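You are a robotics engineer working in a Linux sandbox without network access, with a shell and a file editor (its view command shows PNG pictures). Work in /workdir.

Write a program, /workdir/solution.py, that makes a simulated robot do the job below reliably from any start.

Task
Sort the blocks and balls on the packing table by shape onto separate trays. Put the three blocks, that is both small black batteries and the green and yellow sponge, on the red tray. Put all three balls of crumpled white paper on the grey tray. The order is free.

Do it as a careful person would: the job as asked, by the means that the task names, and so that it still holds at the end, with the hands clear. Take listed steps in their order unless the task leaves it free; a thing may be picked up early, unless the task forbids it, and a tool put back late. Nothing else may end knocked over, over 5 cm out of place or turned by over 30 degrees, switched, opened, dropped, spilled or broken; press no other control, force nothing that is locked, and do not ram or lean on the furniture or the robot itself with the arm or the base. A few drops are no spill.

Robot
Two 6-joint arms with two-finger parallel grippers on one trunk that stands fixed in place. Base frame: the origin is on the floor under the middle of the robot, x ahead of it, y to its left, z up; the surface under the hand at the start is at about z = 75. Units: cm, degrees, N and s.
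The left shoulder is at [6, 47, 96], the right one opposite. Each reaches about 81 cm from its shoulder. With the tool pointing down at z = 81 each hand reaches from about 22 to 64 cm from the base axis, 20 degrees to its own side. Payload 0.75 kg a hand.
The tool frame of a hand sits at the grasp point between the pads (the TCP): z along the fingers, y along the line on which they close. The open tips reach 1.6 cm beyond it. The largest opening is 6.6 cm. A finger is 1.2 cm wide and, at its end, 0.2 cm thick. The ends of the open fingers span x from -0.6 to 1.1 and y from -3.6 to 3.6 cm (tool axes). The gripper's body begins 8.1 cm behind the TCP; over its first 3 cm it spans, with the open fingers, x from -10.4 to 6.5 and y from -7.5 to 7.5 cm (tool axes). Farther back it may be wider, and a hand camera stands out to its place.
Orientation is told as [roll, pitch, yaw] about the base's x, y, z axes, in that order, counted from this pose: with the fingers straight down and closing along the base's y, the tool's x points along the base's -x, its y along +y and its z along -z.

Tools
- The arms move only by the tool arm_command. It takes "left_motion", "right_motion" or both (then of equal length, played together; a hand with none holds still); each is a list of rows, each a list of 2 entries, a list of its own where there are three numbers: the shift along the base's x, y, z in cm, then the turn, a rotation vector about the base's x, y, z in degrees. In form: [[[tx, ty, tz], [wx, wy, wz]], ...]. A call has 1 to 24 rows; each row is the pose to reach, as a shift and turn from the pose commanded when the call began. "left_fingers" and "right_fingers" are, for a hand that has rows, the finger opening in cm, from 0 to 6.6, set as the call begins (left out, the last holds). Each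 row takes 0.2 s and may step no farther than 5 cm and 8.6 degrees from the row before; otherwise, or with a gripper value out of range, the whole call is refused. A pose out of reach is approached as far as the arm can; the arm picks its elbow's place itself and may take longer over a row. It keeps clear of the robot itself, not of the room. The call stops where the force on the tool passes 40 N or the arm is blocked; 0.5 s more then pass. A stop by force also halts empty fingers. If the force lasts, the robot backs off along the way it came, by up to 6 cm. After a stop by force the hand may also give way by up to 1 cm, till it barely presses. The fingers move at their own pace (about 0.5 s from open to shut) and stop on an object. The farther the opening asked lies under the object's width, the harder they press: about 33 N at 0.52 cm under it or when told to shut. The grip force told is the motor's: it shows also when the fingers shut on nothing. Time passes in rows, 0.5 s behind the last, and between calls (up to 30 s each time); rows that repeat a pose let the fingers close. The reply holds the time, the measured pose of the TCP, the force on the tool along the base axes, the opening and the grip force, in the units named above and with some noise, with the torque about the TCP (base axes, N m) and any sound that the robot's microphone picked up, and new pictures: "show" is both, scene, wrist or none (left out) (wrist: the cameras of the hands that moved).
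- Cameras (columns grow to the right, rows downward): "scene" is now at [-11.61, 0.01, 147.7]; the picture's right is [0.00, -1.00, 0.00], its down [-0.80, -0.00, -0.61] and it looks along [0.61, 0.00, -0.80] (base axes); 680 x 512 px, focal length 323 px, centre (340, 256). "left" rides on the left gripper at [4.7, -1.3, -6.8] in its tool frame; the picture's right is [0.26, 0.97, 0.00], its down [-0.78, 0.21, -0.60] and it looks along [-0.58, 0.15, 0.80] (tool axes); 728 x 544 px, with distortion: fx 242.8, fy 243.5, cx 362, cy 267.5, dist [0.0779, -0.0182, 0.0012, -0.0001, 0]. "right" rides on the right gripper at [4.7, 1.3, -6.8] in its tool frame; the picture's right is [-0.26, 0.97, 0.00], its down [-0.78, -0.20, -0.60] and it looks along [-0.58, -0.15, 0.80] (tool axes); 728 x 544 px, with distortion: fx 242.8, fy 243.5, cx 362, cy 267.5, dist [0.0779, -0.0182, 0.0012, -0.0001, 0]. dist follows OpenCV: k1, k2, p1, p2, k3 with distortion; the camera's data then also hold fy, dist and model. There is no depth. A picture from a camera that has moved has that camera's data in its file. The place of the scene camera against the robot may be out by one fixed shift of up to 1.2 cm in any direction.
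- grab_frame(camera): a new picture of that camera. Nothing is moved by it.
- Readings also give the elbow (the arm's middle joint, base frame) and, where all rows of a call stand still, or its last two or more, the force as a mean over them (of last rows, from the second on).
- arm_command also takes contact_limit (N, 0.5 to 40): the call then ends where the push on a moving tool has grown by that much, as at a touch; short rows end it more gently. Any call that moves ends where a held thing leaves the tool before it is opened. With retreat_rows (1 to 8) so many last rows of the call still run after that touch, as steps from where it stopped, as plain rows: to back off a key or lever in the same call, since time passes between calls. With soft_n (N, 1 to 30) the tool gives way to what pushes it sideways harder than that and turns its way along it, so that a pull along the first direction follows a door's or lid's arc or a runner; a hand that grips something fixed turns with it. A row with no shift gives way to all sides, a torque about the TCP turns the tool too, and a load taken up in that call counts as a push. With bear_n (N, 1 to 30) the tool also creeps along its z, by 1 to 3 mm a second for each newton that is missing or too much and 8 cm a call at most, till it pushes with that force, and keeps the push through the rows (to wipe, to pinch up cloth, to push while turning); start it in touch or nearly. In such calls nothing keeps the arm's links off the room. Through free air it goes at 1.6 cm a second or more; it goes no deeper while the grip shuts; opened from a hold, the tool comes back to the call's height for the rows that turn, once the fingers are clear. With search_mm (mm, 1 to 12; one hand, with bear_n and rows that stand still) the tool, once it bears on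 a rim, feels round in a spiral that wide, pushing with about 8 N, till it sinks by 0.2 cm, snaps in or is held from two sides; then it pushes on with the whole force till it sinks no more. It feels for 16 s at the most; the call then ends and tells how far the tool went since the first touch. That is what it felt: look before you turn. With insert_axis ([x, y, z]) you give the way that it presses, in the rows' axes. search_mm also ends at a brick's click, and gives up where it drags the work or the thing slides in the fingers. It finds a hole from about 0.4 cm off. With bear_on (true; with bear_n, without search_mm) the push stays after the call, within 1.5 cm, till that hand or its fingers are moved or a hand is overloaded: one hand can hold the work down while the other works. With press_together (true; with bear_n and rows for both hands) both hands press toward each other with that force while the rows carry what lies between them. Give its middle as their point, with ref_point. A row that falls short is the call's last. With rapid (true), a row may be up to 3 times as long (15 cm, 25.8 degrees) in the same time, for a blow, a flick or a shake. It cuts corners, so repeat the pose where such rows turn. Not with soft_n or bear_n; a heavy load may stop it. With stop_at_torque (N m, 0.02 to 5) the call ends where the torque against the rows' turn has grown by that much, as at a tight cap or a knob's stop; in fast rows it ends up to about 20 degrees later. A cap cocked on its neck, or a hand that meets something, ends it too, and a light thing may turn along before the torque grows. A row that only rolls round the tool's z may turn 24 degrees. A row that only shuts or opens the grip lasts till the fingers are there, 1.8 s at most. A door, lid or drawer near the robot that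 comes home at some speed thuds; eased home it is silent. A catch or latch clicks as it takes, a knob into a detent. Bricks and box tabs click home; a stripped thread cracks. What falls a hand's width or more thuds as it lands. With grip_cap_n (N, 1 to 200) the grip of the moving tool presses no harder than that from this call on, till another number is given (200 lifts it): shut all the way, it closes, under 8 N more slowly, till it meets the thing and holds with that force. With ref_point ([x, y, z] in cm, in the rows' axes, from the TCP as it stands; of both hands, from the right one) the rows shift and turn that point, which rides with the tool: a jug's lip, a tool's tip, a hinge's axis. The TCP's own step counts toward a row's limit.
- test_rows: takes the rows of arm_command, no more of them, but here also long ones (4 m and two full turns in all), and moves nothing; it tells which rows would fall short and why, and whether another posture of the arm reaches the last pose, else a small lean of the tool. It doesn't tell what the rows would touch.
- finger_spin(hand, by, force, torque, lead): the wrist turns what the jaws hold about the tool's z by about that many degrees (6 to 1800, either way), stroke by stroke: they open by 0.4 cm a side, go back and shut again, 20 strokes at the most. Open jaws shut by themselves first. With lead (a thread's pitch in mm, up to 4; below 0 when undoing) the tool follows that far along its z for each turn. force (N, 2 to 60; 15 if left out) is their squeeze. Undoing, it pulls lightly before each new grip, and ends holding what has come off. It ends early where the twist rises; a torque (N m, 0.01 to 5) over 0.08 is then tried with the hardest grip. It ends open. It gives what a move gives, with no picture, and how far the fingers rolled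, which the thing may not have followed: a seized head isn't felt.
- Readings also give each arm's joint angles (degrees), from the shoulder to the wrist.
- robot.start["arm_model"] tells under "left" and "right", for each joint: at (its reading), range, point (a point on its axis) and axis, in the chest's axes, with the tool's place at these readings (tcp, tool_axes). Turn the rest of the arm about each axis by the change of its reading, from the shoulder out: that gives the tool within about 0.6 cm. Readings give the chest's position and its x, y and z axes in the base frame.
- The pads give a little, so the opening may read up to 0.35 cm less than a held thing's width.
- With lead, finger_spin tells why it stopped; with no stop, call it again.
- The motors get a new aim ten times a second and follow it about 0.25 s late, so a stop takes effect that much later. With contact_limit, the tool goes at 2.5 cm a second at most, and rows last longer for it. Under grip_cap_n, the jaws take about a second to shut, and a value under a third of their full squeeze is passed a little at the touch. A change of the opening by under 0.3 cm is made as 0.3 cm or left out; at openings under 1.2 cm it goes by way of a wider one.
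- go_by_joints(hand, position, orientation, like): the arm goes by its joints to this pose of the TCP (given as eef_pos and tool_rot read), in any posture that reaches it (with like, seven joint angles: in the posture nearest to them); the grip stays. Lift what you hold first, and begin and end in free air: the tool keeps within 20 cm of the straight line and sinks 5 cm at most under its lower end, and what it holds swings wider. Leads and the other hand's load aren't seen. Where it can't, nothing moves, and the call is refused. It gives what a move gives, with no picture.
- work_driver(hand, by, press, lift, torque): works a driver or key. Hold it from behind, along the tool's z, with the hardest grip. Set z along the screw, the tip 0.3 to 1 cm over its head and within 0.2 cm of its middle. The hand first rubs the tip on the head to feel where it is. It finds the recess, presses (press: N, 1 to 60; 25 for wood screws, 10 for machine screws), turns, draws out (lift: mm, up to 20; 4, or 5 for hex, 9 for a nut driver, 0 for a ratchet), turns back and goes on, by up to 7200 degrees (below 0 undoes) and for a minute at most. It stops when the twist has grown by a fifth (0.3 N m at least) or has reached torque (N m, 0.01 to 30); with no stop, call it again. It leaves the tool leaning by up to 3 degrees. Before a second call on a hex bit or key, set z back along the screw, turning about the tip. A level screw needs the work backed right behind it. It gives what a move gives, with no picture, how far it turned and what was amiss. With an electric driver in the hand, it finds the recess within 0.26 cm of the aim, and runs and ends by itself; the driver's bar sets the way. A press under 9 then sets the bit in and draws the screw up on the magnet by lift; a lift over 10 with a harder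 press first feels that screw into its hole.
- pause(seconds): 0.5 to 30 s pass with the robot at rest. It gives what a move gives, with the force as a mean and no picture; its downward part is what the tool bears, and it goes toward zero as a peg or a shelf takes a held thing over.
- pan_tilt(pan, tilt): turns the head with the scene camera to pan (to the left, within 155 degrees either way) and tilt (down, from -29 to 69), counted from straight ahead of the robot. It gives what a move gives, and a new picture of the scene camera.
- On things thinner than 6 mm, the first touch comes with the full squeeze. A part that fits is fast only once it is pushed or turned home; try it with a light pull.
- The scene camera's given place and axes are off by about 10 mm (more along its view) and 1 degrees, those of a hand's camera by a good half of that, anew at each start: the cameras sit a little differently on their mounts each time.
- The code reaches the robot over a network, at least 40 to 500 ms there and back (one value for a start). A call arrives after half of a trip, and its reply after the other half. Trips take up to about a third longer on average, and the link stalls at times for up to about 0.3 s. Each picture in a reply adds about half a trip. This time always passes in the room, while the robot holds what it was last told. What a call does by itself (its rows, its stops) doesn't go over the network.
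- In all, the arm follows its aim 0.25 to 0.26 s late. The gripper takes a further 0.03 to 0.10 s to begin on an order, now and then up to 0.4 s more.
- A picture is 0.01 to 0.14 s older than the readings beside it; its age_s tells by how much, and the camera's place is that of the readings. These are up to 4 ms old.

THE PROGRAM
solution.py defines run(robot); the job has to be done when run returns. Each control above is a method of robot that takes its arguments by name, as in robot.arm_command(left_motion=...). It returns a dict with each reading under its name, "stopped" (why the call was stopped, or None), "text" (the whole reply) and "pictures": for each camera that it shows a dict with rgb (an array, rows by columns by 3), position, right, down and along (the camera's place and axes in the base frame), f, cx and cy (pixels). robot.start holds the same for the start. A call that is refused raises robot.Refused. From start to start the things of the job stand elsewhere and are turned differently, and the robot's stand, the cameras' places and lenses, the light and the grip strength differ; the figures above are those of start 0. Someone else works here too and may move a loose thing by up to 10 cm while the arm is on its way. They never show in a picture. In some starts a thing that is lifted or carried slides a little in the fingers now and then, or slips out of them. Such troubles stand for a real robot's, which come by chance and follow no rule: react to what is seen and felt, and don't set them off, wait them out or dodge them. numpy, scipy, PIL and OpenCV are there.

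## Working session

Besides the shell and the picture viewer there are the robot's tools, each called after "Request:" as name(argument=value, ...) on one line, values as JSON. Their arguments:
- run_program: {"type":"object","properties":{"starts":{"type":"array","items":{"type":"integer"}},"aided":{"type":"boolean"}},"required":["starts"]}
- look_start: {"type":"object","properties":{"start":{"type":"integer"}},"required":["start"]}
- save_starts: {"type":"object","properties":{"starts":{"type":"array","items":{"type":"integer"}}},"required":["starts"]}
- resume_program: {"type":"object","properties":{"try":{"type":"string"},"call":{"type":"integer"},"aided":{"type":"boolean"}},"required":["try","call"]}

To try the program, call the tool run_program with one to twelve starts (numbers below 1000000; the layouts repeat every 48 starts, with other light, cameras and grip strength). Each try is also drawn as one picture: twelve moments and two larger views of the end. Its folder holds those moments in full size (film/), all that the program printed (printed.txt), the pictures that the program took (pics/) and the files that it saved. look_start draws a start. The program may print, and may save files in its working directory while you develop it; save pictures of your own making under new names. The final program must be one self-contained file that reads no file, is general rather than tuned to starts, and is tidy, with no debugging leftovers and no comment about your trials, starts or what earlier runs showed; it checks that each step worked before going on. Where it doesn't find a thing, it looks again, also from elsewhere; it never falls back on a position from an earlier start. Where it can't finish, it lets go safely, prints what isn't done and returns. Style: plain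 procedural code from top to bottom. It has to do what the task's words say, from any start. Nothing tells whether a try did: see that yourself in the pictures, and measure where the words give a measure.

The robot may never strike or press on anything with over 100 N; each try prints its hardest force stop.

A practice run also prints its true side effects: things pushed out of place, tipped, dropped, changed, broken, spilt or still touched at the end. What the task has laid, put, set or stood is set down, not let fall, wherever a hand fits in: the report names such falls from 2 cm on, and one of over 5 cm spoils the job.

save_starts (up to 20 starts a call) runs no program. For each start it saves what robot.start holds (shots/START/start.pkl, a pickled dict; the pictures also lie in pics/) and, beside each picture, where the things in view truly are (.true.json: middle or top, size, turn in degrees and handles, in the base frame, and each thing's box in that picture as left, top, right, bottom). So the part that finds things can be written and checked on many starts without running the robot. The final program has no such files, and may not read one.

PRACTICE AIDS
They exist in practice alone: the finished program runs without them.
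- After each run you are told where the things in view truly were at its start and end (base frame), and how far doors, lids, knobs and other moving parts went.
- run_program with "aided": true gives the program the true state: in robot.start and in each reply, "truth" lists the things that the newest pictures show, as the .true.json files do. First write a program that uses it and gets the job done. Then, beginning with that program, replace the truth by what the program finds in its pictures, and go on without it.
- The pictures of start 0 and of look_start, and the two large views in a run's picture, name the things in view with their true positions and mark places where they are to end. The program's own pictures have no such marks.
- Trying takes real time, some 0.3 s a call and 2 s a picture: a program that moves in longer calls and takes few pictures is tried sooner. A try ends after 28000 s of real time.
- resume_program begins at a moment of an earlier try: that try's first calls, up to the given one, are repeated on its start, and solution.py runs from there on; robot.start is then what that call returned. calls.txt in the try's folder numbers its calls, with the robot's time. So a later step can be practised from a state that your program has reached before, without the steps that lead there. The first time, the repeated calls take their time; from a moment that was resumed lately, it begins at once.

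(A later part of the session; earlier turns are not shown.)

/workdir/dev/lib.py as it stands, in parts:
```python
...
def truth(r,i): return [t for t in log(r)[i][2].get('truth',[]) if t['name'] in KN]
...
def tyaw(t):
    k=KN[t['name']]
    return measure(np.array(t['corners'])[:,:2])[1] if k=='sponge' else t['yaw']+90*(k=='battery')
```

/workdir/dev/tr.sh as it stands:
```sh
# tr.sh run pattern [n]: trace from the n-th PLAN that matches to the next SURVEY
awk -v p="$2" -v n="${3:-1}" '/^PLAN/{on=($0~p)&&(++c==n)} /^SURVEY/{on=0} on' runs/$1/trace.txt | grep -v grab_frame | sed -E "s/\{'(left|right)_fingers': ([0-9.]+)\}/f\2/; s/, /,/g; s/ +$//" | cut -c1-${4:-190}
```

Request:
run_program(starts=[4,10,30,39], aided=true)

```text
start 4: the program ran to its end; ended at 464 s after 325 calls; force stops 0; side effects: sponge was let fall 2 cm into its place; picture: runs/018_start4/film.png
truly, at the start (base frame, cm): printer battery middle [33.8, -16.2, 76.5], turned 10.0 degrees; red tray top [65.0, 0.0, 75.3], turned -90.0 degrees; printer battery middle [40.9, 8.3, 76.5], turned -11.0 degrees; sponge middle [39.7, -31.2, 76.6]; crumpled wrapper middle [46.5, 24.8, 77.0], turned -94.0 degrees; grey tray top [63.0, 21.5, 75.4], turned -90.0 degrees; paper ball middle [28.8, 3.3, 77.2], turned -174.0 degrees; paper ball middle [43.5, 46.2, 77.2], turned -78.0 degrees; mailer box left flap middle [65.7, -15.4, 80.8], turned to 180.1 degrees (shut 0.0, open 180.0); green pass sticker middle [55.0, 35.1, 75.1], turned -90.0 degrees; red tray middle [65.0, 0.0, 77.5], turned -90.0 degrees; grey tray middle [63.0, 21.5, 76.5], turned -90.0 degrees; green pass sticker middle [60.0, 35.5, 75.1], turned -80.0 degrees; sticker sheet middle [60.0, 35.5, 75.0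], turned -86.0 degrees; long wrapped lamp middle [65.6, -22.3, 77.4], turned -89.0 degrees; short wrapped lamp middle [64.3, -27.3, 77.4], turned -88.0 degrees
truly, at the end (base frame, cm): printer battery middle [61.8, 2.4, 76.9], turned 60.0 degrees; red tray top [64.5, 0.2, 75.3], turned -90.0 degrees; printer battery middle [53.0, 5.0, 76.9], turned -1.0 degrees; sponge middle [53.1, -2.7, 77.0]; crumpled wrapper middle [58.0, 19.0, 77.4], turned 166.0 degrees; grey tray top [63.0, 21.5, 75.4], turned -90.0 degrees; paper ball middle [57.3, 26.0, 77.7], turned -175.0 degrees; paper ball middle [64.6, 25.6, 77.7], turned -116.0 degrees; green pass sticker middle [55.0, 35.1, 75.1], turned -90.0 degrees; mailer box right flap middle [66.7, -42.4, 82.6], turned to 152.0 degrees (shut 0.0, open 180.0); parcel scale middle [64.5, 56.5, 75.9], turned -90.0 degrees; green pass sticker middle [60.0, 35.5, 75.1], turned -80.0 degrees; sticker sheet middle [60.0, 35.5, 75.0], turned -86.0 degrees
truly, parts that move: mailer box left flap turns from 0 (shut) to 180 (open) degrees: 180.1 at the start, 180.1 to 180.1 on the way, 180.1 at the end; mailer box right flap turns from 0 (shut) to 180 (open) degrees: 152 at the start, 152 to 152 on the way, 152 at the end; parcel scale tare button slides from 0 (shut) to 2 (open) mm: -0 at the start, -0 to -0 on the way, -0 at the end
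Done: the blocks are on the red tray, the balls on the grey tray.

start 10: the program ran to its end; ended at 485 s after 306 calls; force stops 0; side effects: none; picture: runs/018_start10/film.png
truly, at the start (base frame, cm): printer battery middle [29.2, -15.0, 76.5], turned -150.0 degrees; red tray top [65.0, 0.0, 75.3], turned -90.0 degrees; printer battery middle [42.7, 11.4, 76.5], turned -46.0 degrees; sponge middle [47.7, -18.9, 76.6]; crumpled wrapper middle [35.3, 26.8, 77.0], turned -103.0 degrees; grey tray top [63.0, 21.5, 75.4], turned -90.0 degrees; paper ball middle [33.2, 12.6, 77.2], turned -146.0 degrees; paper ball middle [29.4, 38.4, 77.2], turned -32.0 degrees; green pass sticker middle [55.0, 35.1, 75.1], turned -90.0 degrees; green pass sticker middle [60.0, 35.5, 75.1], turned -80.0 degrees; sticker sheet middle [60.0, 35.5, 75.0], turned -86.0 degrees; grey tray middle [63.0, 21.5, 76.5], turned -90.0 degrees; parcel scale tare button middle [53.7, 49.1, 76.9], slid to -0.0 (shut 0.0, open 0.2); green pass sticker middle [65.0, 35.8, 75.1], turned -70.0 degrees; mailer box left flap middle [65.7, -15.4, 80.8], turned to 180.1 degrees (shut 0.0, open 180.0); red tray middle [65.0, 0.0, 77.5], turned -90.0 degrees
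truly, at the end (base frame, cm): printer battery middle [61.6, 2.6, 76.9], turned -123.0 degrees; red tray top [64.5, 0.0, 75.3], turned -90.0 degrees; printer battery middle [53.0, 3.2, 76.9], turned 179.0 degrees; sponge middle [53.2, -5.9, 77.0]; crumpled wrapper middle [58.1, 18.9, 77.4], turned -5.0 degrees; grey tray top [63.0, 21.5, 75.4], turned -90.0 degrees; paper ball middle [64.8, 25.8, 77.7], turned -153.0 degrees; paper ball middle [56.3, 26.9, 77.7], turned -64.0 degrees; parcel scale tare button middle [53.7, 49.1, 76.9], slid to -0.0 (shut 0.0, open 0.2); green pass sticker middle [55.0, 35.1, 75.1], turned -90.0 degrees; mailer box right flap middle [66.7, -42.4, 82.6], turned to 152.2 degrees (shut 0.0, open 180.0); parcel scale middle [64.5, 56.5, 75.9], turned -90.0 degrees; green pass sticker middle [60.0, 35.5, 75.1], turned -80.0 degrees; sticker sheet middle [60.0, 35.5, 75.0], turned -86.0 degrees
truly, parts that move: parcel scale tare button slides from 0 (shut) to 2 (open) mm: -0 at the start, -0 to -0 on the way, -0 at the end; mailer box left flap turns from 0 (shut) to 180 (open) degrees: 180.1 at the start, 180.1 to 180.2 on the way, 180.2 at the end; mailer box right flap turns from 0 (shut) to 180 (open) degrees: 152 at the start, 152 to 152.2 on the way, 152.2 at the end
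Done: the blocks are on the red tray, the balls on the grey tray.

start 30: the program ran to its end; ended at 467 s after 315 calls; force stops 0; side effects: none; picture: runs/018_start30/film.png
truly, at the start (base frame, cm): printer battery middle [32.4, -3.5, 76.5], turned -136.0 degrees; red tray top [65.0, 0.0, 75.3], turned -90.0 degrees; printer battery middle [45.4, 18.5, 76.5], turned 44.0 degrees; sponge middle [44.1, -28.3, 76.6]; crumpled wrapper middle [28.8, 27.7, 77.0], turned -176.0 degrees; grey tray top [63.0, 21.5, 75.4], turned -90.0 degrees; paper ball middle [32.1, 15.4, 77.2], turned 41.0 degrees; paper ball middle [29.5, 37.2, 77.2], turned 15.0 degrees; green pass sticker middle [55.0, 35.1, 75.1], turned -90.0 degrees; parcel scale tare button middle [53.8, 49.0, 76.9], slid to -0.0 (shut 0.0, open 0.2); green pass sticker middle [60.0, 35.5, 75.1], turned -80.0 degrees; sticker sheet middle [60.0, 35.5, 75.0], turned -86.0 degrees; grey tray middle [63.0, 21.5, 76.5], turned -90.0 degrees; green pass sticker middle [65.0, 35.8, 75.1], turned -70.0 degrees; parcel scale middle [64.5, 56.5, 75.9], turned -90.0 degrees
truly, at the end (base frame, cm): printer battery middle [55.5, -3.4, 76.9], turned 103.0 degrees; red tray top [65.0, 0.0, 75.3], turned -90.0 degrees; printer battery middle [55.0, 4.4, 76.9], turned 6.0 degrees; sponge middle [35.2, -17.0, 76.6]; crumpled wrapper middle [58.6, 19.2, 77.4], turned 167.0 degrees; grey tray top [62.8, 22.1, 75.4], turned -88.0 degrees; paper ball middle [67.3, 26.5, 77.7], turned 34.0 degrees; paper ball middle [57.3, 27.3, 77.7], turned -33.0 degrees; green pass sticker middle [55.0, 35.1, 75.1], turned -90.0 degrees; mailer box right flap middle [66.7, -42.4, 82.6], turned to 152.0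 degrees (shut 0.0, open 180.0); parcel scale middle [64.5, 56.5, 75.9], turned -90.0 degrees; green pass sticker middle [60.0, 35.5, 75.1], turned -80.0 degrees; sticker sheet middle [60.0, 35.5, 75.0], turned -86.0 degrees; blue bin middle [69.9, -63.2, 81.5], turned -96.0 degrees
truly, parts that move: parcel scale tare button slides from 0 (shut) to 2 (open) mm: -0 at the start, -0 to -0 on the way, -0 at the end; mailer box right flap turns from 0 (shut) to 180 (open) degrees: 152 at the start, 152 to 152 on the way, 152 at the end; mailer box left flap turns from 0 (shut) to 180 (open) degrees: 180.1 at the start, 180.1 to 180.1 on the way, 180.1 at the end
solution.py:374: RuntimeWarning: invalid value encountered in scalar divide
  return {**best, "sure": ranked[-1] - ranked[-2], "shown": (body * (blob | ground)).sum() / body.sum()}
Not done: the red tray lacks 1 of its 3 things

start 39: the program ran to its end; ended at 405 s after 284 calls; force stops 0; side effects: none; picture: runs/018_start39/film.png
truly, at the start (base frame, cm): printer battery middle [42.7, -16.2, 76.5], turned -54.0 degrees; red tray top [65.0, -10.0, 75.3], turned -90.0 degrees; printer battery middle [32.3, 10.6, 76.5], turned -57.0 degrees; sponge middle [28.1, -27.0, 76.6]; crumpled wrapper middle [40.3, 20.2, 77.0], turned 164.0 degrees; grey tray top [63.0, 11.5, 75.4], turned -90.0 degrees; paper ball middle [38.3, -5.3, 77.2], turned 140.0 degrees; paper ball middle [42.6, 31.9, 77.2], turned -16.0 degrees; green pass sticker middle [55.0, 25.1, 75.1], turned -90.0 degrees; parcel scale tare button middle [53.8, 39.0, 76.9], slid to -0.0 (shut 0.0, open 0.2); green pass sticker middle [60.0, 25.5, 75.1], turned -80.0 degrees; sticker sheet middle [60.0, 25.5,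 75.0], turned -86.0 degrees; grey tray middle [63.0, 11.5, 76.5], turned -90.0 degrees; green pass sticker middle [65.0, 25.8, 75.1], turned -70.0 degrees; mailer box left flap middle [65.7, -25.4, 80.8], turned to 180.1 degrees (shut 0.0, open 180.0); red tray middle [65.0, -10.0, 77.5], turned -90.0 degrees
truly, at the end (base frame, cm): printer battery middle [54.0, -16.1, 76.9], turned 3.0 degrees; red tray top [64.9, -10.1, 75.3], turned -90.0 degrees; printer battery middle [55.5, -7.8, 76.9], turned -70.0 degrees; sponge middle [63.8, -15.2, 77.0]; crumpled wrapper middle [66.2, 16.9, 77.4], turned 141.0 degrees; grey tray top [63.4, 12.6, 75.4], turned -87.0 degrees; paper ball middle [57.7, 10.6, 77.7], turned 153.0 degrees; paper ball middle [57.2, 18.4, 77.7], turned -78.0 degrees; mailer box right flap middle [66.7, -52.4, 82.6], turned to 152.0 degrees (shut 0.0, open 180.0); parcel scale middle [64.5, 46.5, 75.9], turned -90.0 degrees; long wrapped lamp middle [66.8, -46.2, 77.4], turned -88.0 degrees; short wrapped lamp middle [64.3, -37.3, 77.4], turned -88.0 degrees; long wrapped lamp middle [66.1, -41.5, 77.4], turned -88.0 degrees; mailer box middle [65.9, -39.2, 78.0], turned -88.0 degrees
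truly, parts that move: parcel scale tare button slides from 0 (shut) to 2 (open) mm: -0 at the start, -0 to -0 on the way, -0 at the end; mailer box left flap turns from 0 (shut) to 180 (open) degrees: 180.1 at the start, 180.1 to 180.1 on the way, 180.1 at the end; mailer box right flap turns from 0 (shut) to 180 (open) degrees: 152 at the start, 152 to 152 on the way, 152 at the end; mailer box lid turns from 0 (shut) to 180 (open) degrees: 180.4 at the start, 180.4 to 180.4 on the way, 180.4 at the end
Done: the blocks are on the red tray, the balls on the grey tray.
```

```bash
cd /workdir; python3 dev/ev.py 018_start4 018_start10 018_start30 018_start39
```

```text
== 018_start4
48 ball[43.52,46.2]y50 left o0 0.8 grip [380,4,0] put [63.8,25.9] [-14,16,0] s-0.1 w4.3>3.92 s-0.24 ball>64.6,25.6,77.7
81 long ball[46.42,25.1]y76 left o0 5.4 grip [76,8,-20] put [57.6,18.9] [-14,10,0] s-0.04 w3.74>3.53 s0.32 wrapper>58.0,19.0,77.4
113 ball[28.72,3.9]y-7 left o0 0.4 grip [323,0,0] put [56.6,26.5] [-45,0,0] s-0.16 w4.03>3.71 s0.37 ball>57.3,26.0,77.7
142 battery[40.29,8.75]y75 left o0 5.6 grip [255,24,0] put [53.4,5.3] [-90,30,0] s0.04 w3.95>3.95 s0.23 battery>53.0,5.0,76.9 red>64.6,0.2,75.3
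172 battery[33.57,-15.36]y-78 left o0 9.7 grip [-78,36,0] put [60.8,3.4] [-30,36,0] s-0.01 w3.95>3.95 s0.09 battery>61.8,2.4,76.9
219 sponge[39.16,-29.72]y-53 right o2.4 6.8 grip [-53,24,0] put [55.2,-3.6] [-0,30,0] s0.17 w4.51>4.38 s0.13 STOP#218['heard: thud'] sponge>32.6,-15.0,76.6
276 sponge[32.38,-13.95]y39 right via=('right',2.4) o2.4 0.2 grip [39,2,0] put [38.5,1.5] [45,2,0] s-0.17 w4.51>4.51 s0.11 sponge>38.9,1.4,76.6
325 sponge[38.54,2.13]y45 right o2.4 6.5 grip [45,24,0] put [55.2,-3.6] [-0,30,0] s0.11 w4.51>4.51 s-0.22 sponge>53.1,-2.7,77.0
== 018_start10
47 long ball[34.02,26.93]y73 left o0 0.9 grip [253,10,0] put [58.1,18.5] [-0,12,0] s0.25 w3.77>3.64 s0.0 wrapper>58.1,18.9,77.4
76 ball[28.09,38.69]y1 left o0 0 grip [346,0,0] put [56.6,26.9] [-45,0,0] s-0.04 w3.77>3.47 s-0.12 ball>56.3,26.9,77.7
107 ball[32.04,12.65]y-0 left o0 0.9 grip [330,4,0] put [64.3,26.3] [-30,18,0] s0.06 w3.94>3.6 s0.16 ball>64.8,25.8,77.7
138 battery[28.7,-15.15]y-60 left o0 10.9 grip [-60,30,0] put [61.3,3] [-29,38,0] s-0.05 w4.01>4.01 s0.44 battery>62.0,2.7,76.9
167 sponge[47.68,-19.07]y56 right o2.4 5.3 grip [56,24,0] put [55.6,-3.9] [0,30,0] HOME_IN! TAKE!
198 battery[41.7,11.53]y41 left o0 5.9 grip [41,24,0] put [53.5,5.2] [-90,30,0] s0.04 w4.05>4.05 s0.42 battery>53.2,3.5,76.9
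216 sponge[47.63,-19.05]y57 right o2.4 11.5 grip [57,14,0] put [53.9,-4.5] [0,24,0] s-0.05 TAKE! sponge>49.2,-20.3,76.6
306 sponge[49.59,-20.33]y24 right o2.4 12 grip [24,18,0] put [54,-4.5] [1,24,0] s-0.02 w4.62>4.32 s0.13 battery>53.0,3.2,76.9 red>64.5,0.0,75.3 sponge>53.2,-5.9,77.0
== 018_start30
50 long ball[28.63,28.56]y9 left o0 0.7 grip [9,10,0] put [58.9,18.7] [-16,12,0] s0.02 w3.74>3.71 s-0.07 wrapper>58.7,18.8,77.4
80 ball[29.38,38.13]y22 left o0 0.1 grip [367,0,0] put [57.5,27.1] [-46,0,0] s-0.01 w3.64>3.49 s-0.07 grey>62.8,21.8,75.4 ball>57.4,27.1,77.7
112 ball[31.76,15.99]y18 left o0 1.7 grip [333,6,0] put [66.4,26.5] [-30,24,0] s-0.16 w3.92>3.6 s-0.05 ball>67.3,26.5,77.7
141 battery[31.9,-3.02]y-45 right o0 5.9 grip [135,24,0] put [54.9,-3.2] [15,30,0] s-0.01 w3.96>3.96 s0.19 battery>55.5,-3.4,76.9
173 battery[45.09,19]y-56 left o0 6.5 grip [-56,26,0] put [54.9,5.2] [-90,32,0] s0.01 w3.96>3.96 s0.0 battery>55.0,4.4,76.9
230 sponge[43.89,-28.06]y40 right via=('right',2.4) o2.4 0.3 grip [40,0,0] put [35.5,-16.5] [105,0,0] s-0.09 w4.75>4.61 s0.0 sponge>35.2,-17.0,76.6
239 sponge[34.65,-16.52]y-82 left o2.4 14.6 grip [-82,36,0] put [64.7,2.4] [-30,40,0] HOME_IN! TAKE!
248 sponge[34.58,-16.49]y-81 left o2.4 17.5 grip [-81,34,0] put [64.7,2.4] [-30,40,0] HOME_IN! TAKE!
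257 sponge[34.59,-16.51]y-81 left o2.4 20.5 grip [-81,34,0] put [64.7,2.4] [-30,40,0] HOME_IN! TAKE!
273 sponge[34.59,-16.53]y-81 left o2.4 23.4 grip [-81,40,0] put [64.7,2.4] [-30,40,0] s0.07 TAKE!
280 sponge[34.57,-16.49]y-81 left o2.4 25.3 grip [-81,40,0] put [64.7,2.4] [-30,40,0] HOME_IN! TAKE!
== 018_start39
51 ball[38.48,-5.28]y10 left o0 2 grip [310,16,0] put [57.5,9] [-32,24,0] s0.03 w3.89>3.7 s0.25 ball>57.5,9.8,77.7
83 battery[42.93,-16.19]y34 right o0 1.6 grip [34,10,0] put [54.4,-15] [90,12,0] s-0.11 w3.94>3.94 s-0.06 battery>54.2,-15.4,76.9
115 ball[43.16,32.38]y9 left o0 1.4 grip [354,4,0] put [57.7,17.4] [-62,14,0] s0.05 w3.97>3.62 s-0.14 grey>63.1,11.9,75.4 ball>57.2,18.0,77.7
147 long ball[40.72,20.48]y-10 left o0 9.5 grip [-10,28,0] put [66.9,15.7] [-31,34,0] s0.15 w4.02>3.75 s0.03 wrapper>66.2,16.9,77.4 grey>63.4,12.6,75.4 ball>57.7,10.6,77.7 ball>57.2,18.4,77.7
181 battery[32.25,10.61]y32 right o0 3.2 grip [32,26,0] put [55.8,-6.4] [15,26,0] s0.14 w4.0>3.97 s0.02 battery>54.1,-16.1,76.9 battery>55.6,-7.7,76.9
235 sponge[28.11,-27.05]y29 right via=('right',-2.4) o-2.4 1.9 grip [29,0,0] put [35.5,-3] [75,0,0] s-0.08 w4.78>4.64 s0.05 sponge>35.4,-4.0,76.6
284 sponge[35.46,-3.8]y73 right o2.4 3.9 grip [73,22,0] put [63.5,-14.1] [0,28,0] s0.0 w4.81>4.81 s0.18 sponge>63.8,-15.2,77.0
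```

```bash
cd /workdir && sh dev/tr.sh 018_start4 sponge 1 170 | sed -n '/^SINK/,$p' | grep -v "^  #\(18\|19\|20[0-3]\)"; echo; sh dev/tr.sh 018_start4 sponge 3 170 | sed -n '/grip_cap/,$p'
```

```text
SINK 0.17
SLIDE 1.0 [9.33,-0.18,2.25,0.0,1.32] [17.7,2.9] ([39.7,-31.2,76.6],-52,78.2)
SLIDE 1.0 [8.52,0.09,-0.09,0.0,0.04] [22.0,3.5] ([39.7,-31.2,76.6],-52,78.2)
SLIDE 1.0 [7.53,0.14,-0.59,0.0,-0.03] [26.0,4.1] ([39.7,-31.2,76.6],-52,78.2)
SLIDE 1.0 [6.82,0.19,-0.09,0.0,0.12] [28.4,4.4] ([39.7,-31.2,76.6],-52,78.2)
SLIDE 1.0 [5.88,0.06,0.11,0.0,0.03] [31.6,4.6] ([39.7,-31.2,76.6],-52,78.2)
SLIDE 1.0 [4.85,0.1,-0.83,0.0,-0.14] [36.2,4.7] ([39.7,-31.2,76.6],-52,78.2)
SLIDE 1.0 [3.87,0.1,-0.42,0.0,-0.14] [39.6,4.5] ([39.7,-31.2,76.6],-52,78.2)
SLIDE 1.0 [3.21,0.07,-2.09,0.0,0.23] [40.9,4.4] ([39.7,-31.5,76.6],-54,78.2)
SLIDE 1.0 [2.39,0.06,0.58,0.0,0.13] [42.2,4.5] ([39.8,-31.5,76.6],-54,78.2)
TAKE ([38.25,-29.3,77.75],[-53.0,24.0,0.0])
  #204 r 5 [8.9,0.2,-1.4]  -> [52.38,-3.08,85.15] [0.0,30.0,0.0] F [-19.0,-23.0,-0.0] w 4.38 5.0
CARRY True
  #205 r 3 [0.2,-0.5,-1.0]  -> [52.7,-3.31,84.55] [0.0,30.0,0.0] F [5.0,8.0,5.0] w 4.38 5.1
  #206 r 3 [-0.1,-0.2,-1.0]  -> [52.6,-3.56,83.6] [0.0,30.0,-0.0] F [0.0,1.0,4.0] w 4.38 5.3
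  #207 r 3 [-0.0,0.0,-1.0]  -> [52.64,-3.56,82.71] [-0.0,30.0,-0.0] F [4.0,7.0,6.0] w 4.38 4.5
  #208 r 3 [-0.1,0.0,-1.0]  -> [52.55,-3.62,81.64] [-0.0,30.0,0.0] F [5.0,6.0,4.0] w 4.38 5.4
  #209 r 3 [0.0,0.1,-1.0]  -> [52.5,-3.71,80.33] [0.0,30.0,-0.0] F [-6.0,-6.0,5.0] w 4.38 4.8
  #210 r 3 [0.1,0.2,-1.0]  -> [52.58,-3.58,79.41] [-0.0,30.0,0.0] F [-6.0,-7.0,4.0] w 4.38 4.9
  #211 r 3 [-0.0,0.0,-1.0]  -> [52.61,-3.51,78.51] [-0.0,30.0,0.0] F [-3.0,-3.0,4.0] w 4.38 4.9
  #212 r 1 [-0.0,-0.0,-0.3]  -> [52.64,-3.48,78.33] [-0.0,30.0,0.0] F [2.0,3.0,4.0] w 4.38 5.2
SINK 0.13
  #213 r 3 [0.0,0.0,0.0] f6.6 -> [52.65,-3.52,78.41] [-0.0,30.0,0.0] F [4.0,5.0,1.0] w 6.58 0.1
  #214 r 8 [0.0,0.0,7.6]  -> [52.3,-4.11,82.57] [0.0,29.0,-2.0] F [-3.0,-5.0,-9.0] w 6.58 0.3
  #215 r 4 [0.0,0.0,3.4]  -> [52.44,-3.88,86.0] [0.0,29.0,-2.0] F [-4.0,-5.0,-9.0] w 6.58 0.1
SET_DOWN True
  #216 r 1 [0.0,0.0,2.0]  -> [52.56,-3.8,88.01] [0.0,29.0,-2.0] F [0.0,-0.0,-7.0] w 6.58 0.1
  #217 r 7 [-14.6,-8.0,7.0]  -> [38.62,-11.14,96.94] [41.0,6.0,2.0] F [14.0,15.0,1.0] w 6.58 0.3
  #218 r 11 [-5.6,-40.9,6.1] f6.6 -> [32.7,-51.94,103.97] [1.0,0.0,1.0] F [-2.0,1.0,-9.0] w 6.58 0.1  ['heard: thud']

  #306 r 6 [0.0,0.0,0.0] {'grip_cap_n': 8,'right_fingers': 0.0} -> [36.99,-0.45,77.42] [45.0,24.0,0.0] F [-6.0,-8.0,3.0] w 4.51 5.0
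  #307 r 6 [0.0,0.0,8.6]  -> [36.84,-0.84,83.8] [45.0,22.0,-0.0] F [-2.0,-3.0,-9.0] w 4.51 4.7
  #308 r 2 [0.0,0.0,2.2]  -> [36.88,-0.75,85.99] [45.0,22.0,-0.0] F [-2.0,-3.0,-9.0] w 4.51 5.0
TAKE ([36.99,-0.45,77.42],[45.0,24.0,0.0])
  #309 r 7 [6.4,-2.8,0.0]  -> [43.58,-3.35,88.13] [0.0,32.0,-0.0] F [-11.0,-20.0,1.0] w 4.51 5.2
  #310 r 5 [9.2,-0.2,-2.8]  -> [52.56,-3.42,85.15] [-0.0,30.0,0.0] F [-20.0,-23.0,-0.0] w 4.51 5.1
CARRY True
  #311 r 3 [0.3,-0.1,-1.0]  -> [52.79,-3.5,84.17] [-0.0,30.0,-0.0] F [-16.0,-19.0,3.0] w 4.51 5.5
  #312 r 3 [0.0,-0.1,-1.0]  -> [53.0,-3.31,83.55] [0.0,30.0,1.0] F [5.0,7.0,5.0] w 4.51 5.0
  #313 r 3 [-0.2,-0.3,-1.0]  -> [52.93,-3.57,82.68] [-0.0,30.0,0.0] F [4.0,6.0,4.0] w 4.51 5.8
  #314 r 3 [-0.1,0.0,-1.0]  -> [52.86,-3.69,81.69] [-0.0,30.0,0.0] F [5.0,6.0,6.0] w 4.51 5.0
  #315 r 3 [-0.0,0.1,-1.0]  -> [52.76,-3.85,80.27] [-0.0,30.0,-1.0] F [-12.0,-14.0,3.0] w 4.51 5.7
  #316 r 3 [0.1,0.3,-1.0]  -> [52.93,-3.54,79.44] [0.0,30.0,0.0] F [-5.0,-6.0,5.0] w 4.51 4.7
  #317 r 3 [-0.1,-0.0,-1.0]  -> [52.86,-3.44,78.64] [0.0,30.0,0.0] F [3.0,4.0,4.0] w 4.51 5.3
  #318 r 2 [-0.0,-0.1,-0.7]  -> [52.7,-3.65,77.73] [-0.0,30.0,0.0] F [-12.0,-14.0,5.0] w 4.51 4.5
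SINK -0.22
  #319 r 3 [0.0,0.0,0.0] f6.6 -> [52.71,-3.68,77.71] [-0.0,30.0,-0.0] F [6.0,8.0,0.0] w 6.61 0.0
  #320 r 9 [0.0,0.0,8.3]  -> [52.31,-4.03,82.88] [0.0,28.0,-2.0] F [-2.0,-2.0,-9.0] w 6.61 0.1
  #321 r 4 [0.0,0.0,3.1]  -> [52.4,-3.92,86.01] [0.0,28.0,-2.0] F [-2.0,-4.0,-9.0] w 6.61 0.1
SET_DOWN True
  #322 r 1 [0.0,0.0,2.0]  -> [52.5,-3.82,87.96] [0.0,28.0,-2.0] F [-2.0,-4.0,-8.0] w 6.61 0.1
  #323 r 7 [-14.5,-8.0,7.0]  -> [38.57,-11.15,96.99] [42.0,6.0,2.0] F [14.0,15.0,2.0] w 6.61 0.0
  #324 r 11 [-5.6,-40.8,6.0] f6.6 -> [32.75,-51.91,103.99] [0.0,0.0,1.0] F [-3.0,1.0,-10.0] w 6.61 0.0
```

```bash
cd /workdir && sh dev/tr.sh 018_start10 sponge 1 170; sh dev/tr.sh 018_start10 sponge 2 170 | grep -v "^  #"; sh dev/tr.sh 018_start10 sponge 3 170 | grep -v "^  #";  sh dev/tr.sh 018_start30 sponge 2 170;
```

```text
PLAN sponge[47.68,-19.07]y56 s4.0 v0.99 c78/5 right via=None o2.4 cost 5.3 grip [56.0,24.0,0.0] put [55.6,-3.9] [0.0,30.0,0.0]
  #139 r 9 [10.9,27.0,-13.7] f6.6 -> [43.19,-25.51,90.24] [55.0,24.0,1.0] F [-11.0,-6.0,1.0] w 6.6 0.0
  #140 r 2 [0.5,0.5,-2.7] f6.6 -> [44.19,-24.65,87.92] [56.0,25.0,-0.0] F [-0.0,-1.0,6.0] w 6.6 0.1
  #141 r 1 [-0.5,-0.3,-0.4]  -> [43.82,-24.85,87.47] [56.0,24.0,0.0] F [4.0,2.0,4.0] w 6.6 0.1
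FIT_MOUNT [0.31,-0.49,-0.32,0.16,0.58,-0.11]
SIGHT sponge[49.17,-18.1]y54 s4.0 v1.00 c69/11
  #143 r 5 [2.8,3.2,-6.1] f6.6 -> [45.96,-22.0,80.99] [54.0,23.0,0.0] F [-10.0,-7.0,4.0] w 6.6 0.0
  #144 r 1 [0.7,0.4,0.3]  -> [46.76,-21.58,81.24] [54.0,24.0,0.0] F [-13.0,-6.0,3.0] w 6.6 0.1
FIT_MOUNT [0.37,-0.54,-0.39,0.03,0.73,-0.11]
SIGHT sponge[47.71,-19.53]y53 s4.0 v0.99 c62/9
  #146 r 3 [0.0,0.0,4.8]  -> [46.59,-21.75,84.22] [54.0,23.0,0.0] F [-2.0,-1.0,-10.0] w 6.6 0.1
  #147 r 1 [0.0,0.0,1.8]  -> [46.69,-21.65,86.05] [54.0,23.0,0.0] F [-2.0,-0.0,-10.0] w 6.6 0.0
  #148 r 4 [-3.1,-3.2,1.6] f6.6 -> [43.99,-24.48,88.41] [53.0,22.0,-0.0] F [14.0,7.0,-2.0] w 6.6 0.1
  #149 r 1 [-0.4,-0.4,-0.8]  -> [43.57,-24.94,87.79] [53.0,22.0,-0.0] F [13.0,8.0,-1.0] w 6.6 0.1
SIGHT sponge[49.03,-17.93]y54 s4.0 v1.00 c69/11
  #151 r 6 [2.9,3.5,-6.5] f6.6 -> [46.22,-21.95,82.22] [53.0,24.0,-1.0] F [-10.0,-6.0,5.0] w 6.6 0.1
  #152 r 2 [0.2,0.5,-0.9]  -> [46.55,-21.41,81.31] [54.0,24.0,0.0] F [-12.0,-6.0,4.0] w 6.6 0.1
SIGHT sponge[47.7,-19.6]y52 s4.0 v0.98 c61/9
  #154 r 3 [0.0,0.0,4.7]  -> [46.3,-21.46,84.31] [54.0,23.0,1.0] F [-2.0,-2.0,-9.0] w 6.6 0.1
  #155 r 1 [0.0,0.0,1.7]  -> [46.41,-21.39,85.91] [54.0,23.0,1.0] F [-2.0,-2.0,-9.0] w 6.6 0.0
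  #156 r 4 [-2.9,-3.5,1.7] f6.6 -> [43.86,-24.48,88.45] [53.0,23.0,-0.0] F [13.0,7.0,-2.0] w 6.6 0.0
  #157 r 1 [-0.3,-0.4,-0.8]  -> [43.54,-24.95,88.0] [52.0,22.0,-0.0] F [12.0,5.0,-1.0] w 6.6 0.1
SIGHT sponge[49.04,-17.97]y53 s4.0 v1.00 c69/11
  #159 r 6 [2.9,3.5,-6.7] f6.6 -> [46.1,-21.9,82.02] [53.0,24.0,-0.0] F [-11.0,-7.0,5.0] w 6.6 0.1
  #160 r 1 [0.3,0.4,-0.7]  -> [46.66,-21.43,81.34] [53.0,24.0,-0.0] F [-14.0,-7.0,3.0] w 6.6 0.0
SIGHT sponge[47.78,-19.45]y52 s4.0 v0.99 c63/9
  #162 r 3 [0.0,0.0,4.7]  -> [46.35,-21.55,84.22] [53.0,23.0,1.0] F [-2.0,-2.0,-9.0] w 6.6 0.1
  #163 r 1 [0.0,0.0,1.8]  -> [46.43,-21.47,86.03] [53.0,23.0,1.0] F [-1.0,-0.0,-9.0] w 6.6 0.0
HOME_IN None
TAKE None
  #164 r 1 [0.0,0.0,2.0]  -> [46.49,-21.44,87.93] [53.0,23.0,1.0] F [-2.0,-1.0,-10.0] w 6.6 0.1
  #165 r 4 [-8.5,-8.0,7.1]  -> [38.64,-28.79,96.17] [33.0,6.0,-1.0] F [12.0,7.0,0.0] w 6.6 0.1
  #166 r 7 [-5.6,-23.2,6.8] f6.6 -> [32.89,-52.13,103.21] [-0.0,-1.0,-0.0] F [-1.0,1.0,-9.0] w 6.6 0.1
PLAN sponge[47.63,-19.05]y57 s4.0 v0.99 c78/5 right via=None o2.4 cost 11.5 grip [57.0,14.0,0.0] put [53.9,-4.5] [0.0,24.0,0.0]
SIGHT sponge[48.49,-17.77]y55 s4.0 v1.00 c65/10
SIGHT sponge[48.13,-18.17]y54 s4.0 v1.00 c65/10
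HOME_IN ([48.12,-18.16],[54.0,14.0,0.0])
SINK -0.05
SLIDE 1.0 [8.34,2.42,-34.96,0.0,1.51] [20.4,4.1] ([49.2,-20.3,76.6],24,78.2)
TAKE None
PLAN sponge[49.59,-20.33]y24 s4.0 v1.00 c81/7 right via=None o2.4 cost 12.0 grip [24.0,18.0,0.0] put [54.0,-4.5] [1.0,24.0,0.0]
SIGHT sponge[50.01,-19.14]y22 s4.0 v1.00 c66/12
SIGHT sponge[48.98,-19.83]y20 s4.0 v0.99 c63/10
HOME_IN ([49.02,-19.91],[20.0,20.0,0.0])
SINK -0.02
SLIDE 1.0 [9.16,-0.1,-2.83,0.0,0.99] [20.3,4.2] ([49.2,-20.3,76.6],24,78.2)
SLIDE 1.0 [8.02,0.08,-0.45,0.0,-0.14] [25.1,4.9] ([49.2,-20.3,76.6],24,78.2)
SLIDE 1.0 [6.96,-0.07,1.02,0.0,-0.2] [30.2,5.5] ([49.2,-20.3,76.6],24,78.2)
SLIDE 1.0 [5.96,-0.09,1.24,0.0,-0.08] [34.7,6.4] ([49.2,-20.3,76.6],24,78.2)
SLIDE 1.0 [4.86,-0.04,0.28,0.0,-0.15] [39.3,7.1] ([49.2,-20.3,76.6],24,78.2)
SLIDE 1.0 [4.27,0.06,-0.75,0.0,0.16] [41.7,7.5] ([49.4,-20.4,76.6],24,78.2)
SLIDE 1.0 [3.69,0.12,-3.89,0.0,0.44] [43.4,7.4] ([49.9,-20.5,76.6],20,78.2)
SLIDE 1.0 [7.82,-0.12,-0.34,0.12,0.23] [26.2,4.7] ([49.9,-20.5,76.6],21,78.2)
SLIDE 1.0 [7.54,-0.35,-0.79,0.12,-0.09] [27.0,4.7] ([49.9,-20.5,76.6],21,78.2)
SLIDE 1.0 [6.51,-0.01,0.82,0.12,-0.06] [31.7,5.4] ([49.9,-20.5,76.6],21,78.2)
SLIDE 1.0 [5.46,-0.15,0.65,0.12,-0.15] [36.7,6.1] ([49.9,-20.5,76.6],21,78.2)
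SLIDE 1.0 [4.84,-0.07,2.33,0.12,0.32] [39.3,6.8] ([50.1,-20.3,76.6],23,78.2)
SLIDE 1.0 [4.17,0.16,-1.14,0.12,0.11] [42.0,7.5] ([50.2,-20.2,76.6],24,78.2)
SLIDE 1.0 [3.71,0.2,-0.43,0.12,0.52] [43.4,7.8] ([50.7,-19.9,76.6],24,78.2)
SLIDE 1.0 [7.39,-1.1,8.13,0.24,-0.01] [27.8,5.0] ([50.4,-20.1,76.6],24,78.2)
SLIDE 1.0 [7.62,-0.18,-6.99,0.24,0.33] [27.2,6.0] ([50.4,-20.1,76.6],24,78.2)
SLIDE 1.0 [6.21,0.56,0.93,0.24,-0.34] [32.9,6.2] ([50.4,-20.1,76.6],24,78.2)
SLIDE 1.0 [5.39,0.21,-2.36,0.24,0.09] [37.4,7.3] ([50.6,-20.0,76.6],22,78.2)
SLIDE 1.0 [4.48,0.14,0.06,0.24,-0.06] [40.7,7.1] ([50.7,-19.9,76.6],22,78.2)
SLIDE 1.0 [4.05,0.27,1.78,0.24,0.59] [42.3,7.7] ([51.1,-19.4,76.6],26,78.2)
SLIDE 1.0 [7.96,-1.15,7.86,0.12,0.5] [25.4,5.2] ([51.1,-19.4,76.6],26,78.2)
SLIDE 1.0 [8.12,0.18,-8.04,0.12,0.25] [24.7,5.6] ([51.1,-19.4,76.6],26,78.2)
SLIDE 1.0 [6.6,0.46,-0.54,0.12,-0.42] [31.2,6.2] ([51.1,-19.4,76.6],26,78.2)
SLIDE 1.0 [5.5,-0.01,0.7,0.12,-0.17] [36.8,7.2] ([51.1,-19.4,76.6],26,78.2)
SLIDE 1.0 [4.81,0.01,-1.01,0.12,0.09] [39.7,7.7] ([51.1,-19.2,76.6],24,78.2)
SLIDE 1.0 [3.84,0.22,-0.94,0.12,-0.1] [43.0,7.8] ([51.2,-19.2,76.6],24,78.2)
SLIDE 1.0 [2.92,0.18,-0.43,0.12,-0.0] [44.9,8.0] ([51.2,-19.1,76.6],24,78.2)
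SLIDE 1.0 [2.27,0.18,-0.71,0.12,0.13] [46.0,8.9] ([51.2,-19.1,76.6],24,78.2)
TAKE ([49.21,-19.42,77.38],[17.0,20.0,-0.0])
CARRY True
SINK 0.13
SET_DOWN True
PLAN sponge[34.65,-16.52]y-82 s4.0 v0.99 c76/6 left via=None o2.4 cost 14.6 grip [-82.0,36.0,0.0] put [64.7,2.4] [-30.0,40.0,0.0]
  #231 l 16 [0.7,-59.5,-15.3] f6.6 -> [33.33,-6.81,88.84] [-82.0,36.0,-0.0] F [-11.0,18.0,0.0] w 6.55 0.1
  #232 l 2 [0.0,-0.6,-2.6] f6.6 -> [33.27,-7.39,86.22] [-82.0,36.0,-0.0] F [-9.0,16.0,4.0] w 6.55 0.1
SIGHT sponge[34.32,-14.37]y-87 s4.0 v0.99 c54/10
  #234 l 4 [0.7,-1.8,-4.9] f6.6 -> [34.0,-9.19,81.38] [-86.0,33.0,0.0] F [-12.0,20.0,3.0] w 6.55 0.1
SIGHT ball[34.75,-16.06]y4 s0.3 v0.98 c32/17
HOME_IN None
TAKE None
  #236 l 4 [0.0,0.0,6.6]  -> [33.77,-8.99,85.06] [-87.0,30.0,-1.0] F [-1.0,2.0,-9.0] w 6.55 0.1
  #237 l 2 [0.0,0.0,2.9]  -> [33.88,-9.24,87.94] [-87.0,30.0,-1.0] F [-1.0,1.0,-9.0] w 6.55 0.0
  #238 l 16 [-0.9,61.2,15.1] f6.6 -> [33.24,51.24,106.47] [-1.0,3.0,1.0] F [-12.0,-2.0,-9.0] w 6.55 0.0
```

```bash
cd /workdir && sh dev/tr.sh 018_start10 sponge 2 170 | head -22;  grep -A9 "^PLAN sponge" runs/018_start30/trace.txt | grep -E "^(SIGHT|PLAN)" | cut -c1-70; python3 - <<'E'
exec(open('/workdir/dev/lib.py').read())
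r='018_start10'
for i in range(198,217):
    t=[t for t in truth(r,i) if t['name']=='sponge']
    if t: print(i,t[0]['centre'],tyaw(t[0]))
E
```

```text
PLAN sponge[47.63,-19.05]y57 s4.0 v0.99 c78/5 right via=None o2.4 cost 11.5 grip [57.0,14.0,0.0] put [53.9,-4.5] [0.0,24.0,0.0]
  #199 r 9 [11.9,28.9,-12.6] f6.6 -> [44.25,-24.02,91.04] [56.0,14.0,0.0] F [-12.0,-6.0,0.0] w 6.6 0.1
  #200 r 2 [0.5,0.6,-2.9] f6.6 -> [45.21,-23.01,88.63] [57.0,15.0,-0.0] F [2.0,1.0,6.0] w 6.6 0.1
  #201 r 1 [-0.4,-0.4,-0.5]  -> [44.77,-23.23,87.92] [57.0,14.0,0.0] F [5.0,2.0,5.0] w 6.6 0.1
SIGHT sponge[48.49,-17.77]y55 s4.0 v1.00 c65/10
  #203 r 5 [1.7,2.6,-6.6] f6.6 -> [46.03,-20.96,81.04] [55.0,13.0,0.0] F [-12.0,-7.0,3.0] w 6.6 0.0
  #204 r 1 [0.5,0.3,0.2]  -> [46.56,-20.65,81.16] [55.0,14.0,-0.0] F [-13.0,-7.0,3.0] w 6.6 0.1
SIGHT sponge[48.13,-18.17]y54 s4.0 v1.00 c65/10
HOME_IN ([48.12,-18.16],[54.0,14.0,0.0])
  #206 r 4 [-3.2,-4.1,0.0]  -> [43.27,-24.39,80.2] [54.0,13.0,1.0] F [13.0,8.0,-6.0] w 6.6 0.0
  #207 r 3 [0.0,-0.3,-1.0]  -> [43.37,-24.69,79.78] [54.0,14.0,-0.0] F [10.0,6.0,-3.0] w 6.6 0.2
  #208 r 3 [-0.1,-0.0,-1.0]  -> [43.53,-24.72,79.64] [54.0,15.0,-1.0] F [-4.0,-1.0,3.0] w 6.6 0.0
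  #209 r 3 [-0.2,-0.0,-1.0]  -> [43.18,-24.9,78.54] [53.0,14.0,0.0] F [-10.0,-4.0,4.0] w 6.6 0.1
  #210 r 3 [0.1,0.2,-1.0]  -> [43.07,-24.94,77.43] [54.0,14.0,0.0] F [-11.0,-5.0,5.0] w 6.6 0.1
SINK -0.05
SLIDE 1.0 [8.34,2.42,-34.96,0.0,1.51] [20.4,4.1] ([49.2,-20.3,76.6],24,78.2)
  #212 r 5 [-2.8,-1.0,0.0]  -> [40.92,-25.66,77.13] [54.0,14.0,-0.0] F [15.0,7.0,-1.0] w 6.6 0.1
TAKE None
  #213 r 6 [0.0,0.0,10.9]  -> [40.25,-25.93,86.82] [54.0,12.0,1.0] F [-1.0,-2.0,-8.0] w 6.6 0.0
  #214 r 1 [0.0,0.0,1.2]  -> [40.29,-25.84,88.12] [54.0,12.0,1.0] F [-1.0,-1.0,-10.0] w 6.6 0.0
  #215 r 8 [-7.3,-26.2,14.9] f6.6 -> [33.49,-51.42,103.55] [1.0,0.0,-1.0] F [1.0,-0.0,-9.0] w 6.6 0.0
PLAN sponge[43.89, -28.06]y40 s4.0 v0.99 c77/4 right via=('right', 2.4
SIGHT sponge[44.53, -28.22]y41 s4.0 v1.00 c57/7
SIGHT sponge[44.22, -28.26]y41 s4.0 v1.00 c59/7
PLAN sponge[34.65, -16.52]y-82 s4.0 v0.99 c76/6 left via=None o2.4 cos
SIGHT sponge[34.32, -14.37]y-87 s4.0 v0.99 c54/10
SIGHT ball[34.75, -16.06]y4 s0.3 v0.98 c32/17
PLAN sponge[34.58, -16.49]y-81 s4.0 v0.99 c77/7 left via=None o2.4 cos
SIGHT sponge[34.44, -14.77]y-89 s4.0 v0.99 c57/8
SIGHT ball[34.75, -16.04]y3 s0.3 v0.98 c30/17
PLAN sponge[34.59, -16.51]y-81 s4.0 v0.99 c76/6 left via=None o2.4 cos
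SIGHT sponge[34.42, -14.75]y-89 s4.0 v0.99 c56/8
SIGHT ball[34.75, -15.98]y3 s0.6 v0.97 c29/17
PLAN sponge[34.59, -16.53]y-81 s4.0 v0.99 c76/6 left via=None o2.4 cos
SIGHT sponge[33.93, -13.25]y89 s4.0 v0.99 c48/12
SIGHT sponge[34.21, -12.03]y-86 s4.0 v0.97 c33/24
PLAN sponge[34.57, -16.49]y-81 s4.0 v0.99 c76/7 left via=None o2.4 cos
SIGHT long ball[33.14, -16.78]y-82 s0.1 v0.95 c8/28
198 [47.7, -18.9, 76.6] 57.5
199 [47.7, -18.9, 76.6] 57.5
200 [47.7, -18.9, 76.6] 57.5
201 [47.7, -18.9, 76.6] 57.5
202 [47.7, -18.9, 76.6] 57.5
203 [47.7, -18.9, 76.6] 57.5
204 [47.7, -18.9, 76.6] 57.5
205 [47.7, -18.9, 76.6] 57.5
206 [49.2, -20.3, 76.6] 23.5
207 [49.2, -20.3, 76.6] 23.5
208 [49.2, -20.3, 76.6] 23.5
209 [49.2, -20.3, 76.6] 23.5
210 [49.2, -20.3, 76.6] 23.5
211 [49.2, -20.3, 76.6] 23.5
212 [49.2, -20.3, 76.6] 23.5
213 [49.2, -20.3, 76.6] 23.5
214 [49.2, -20.3, 76.6] 23.5
215 [49.2, -20.3, 76.6] 23.5
216 [49.2, -20.3, 76.6] 23.5
```

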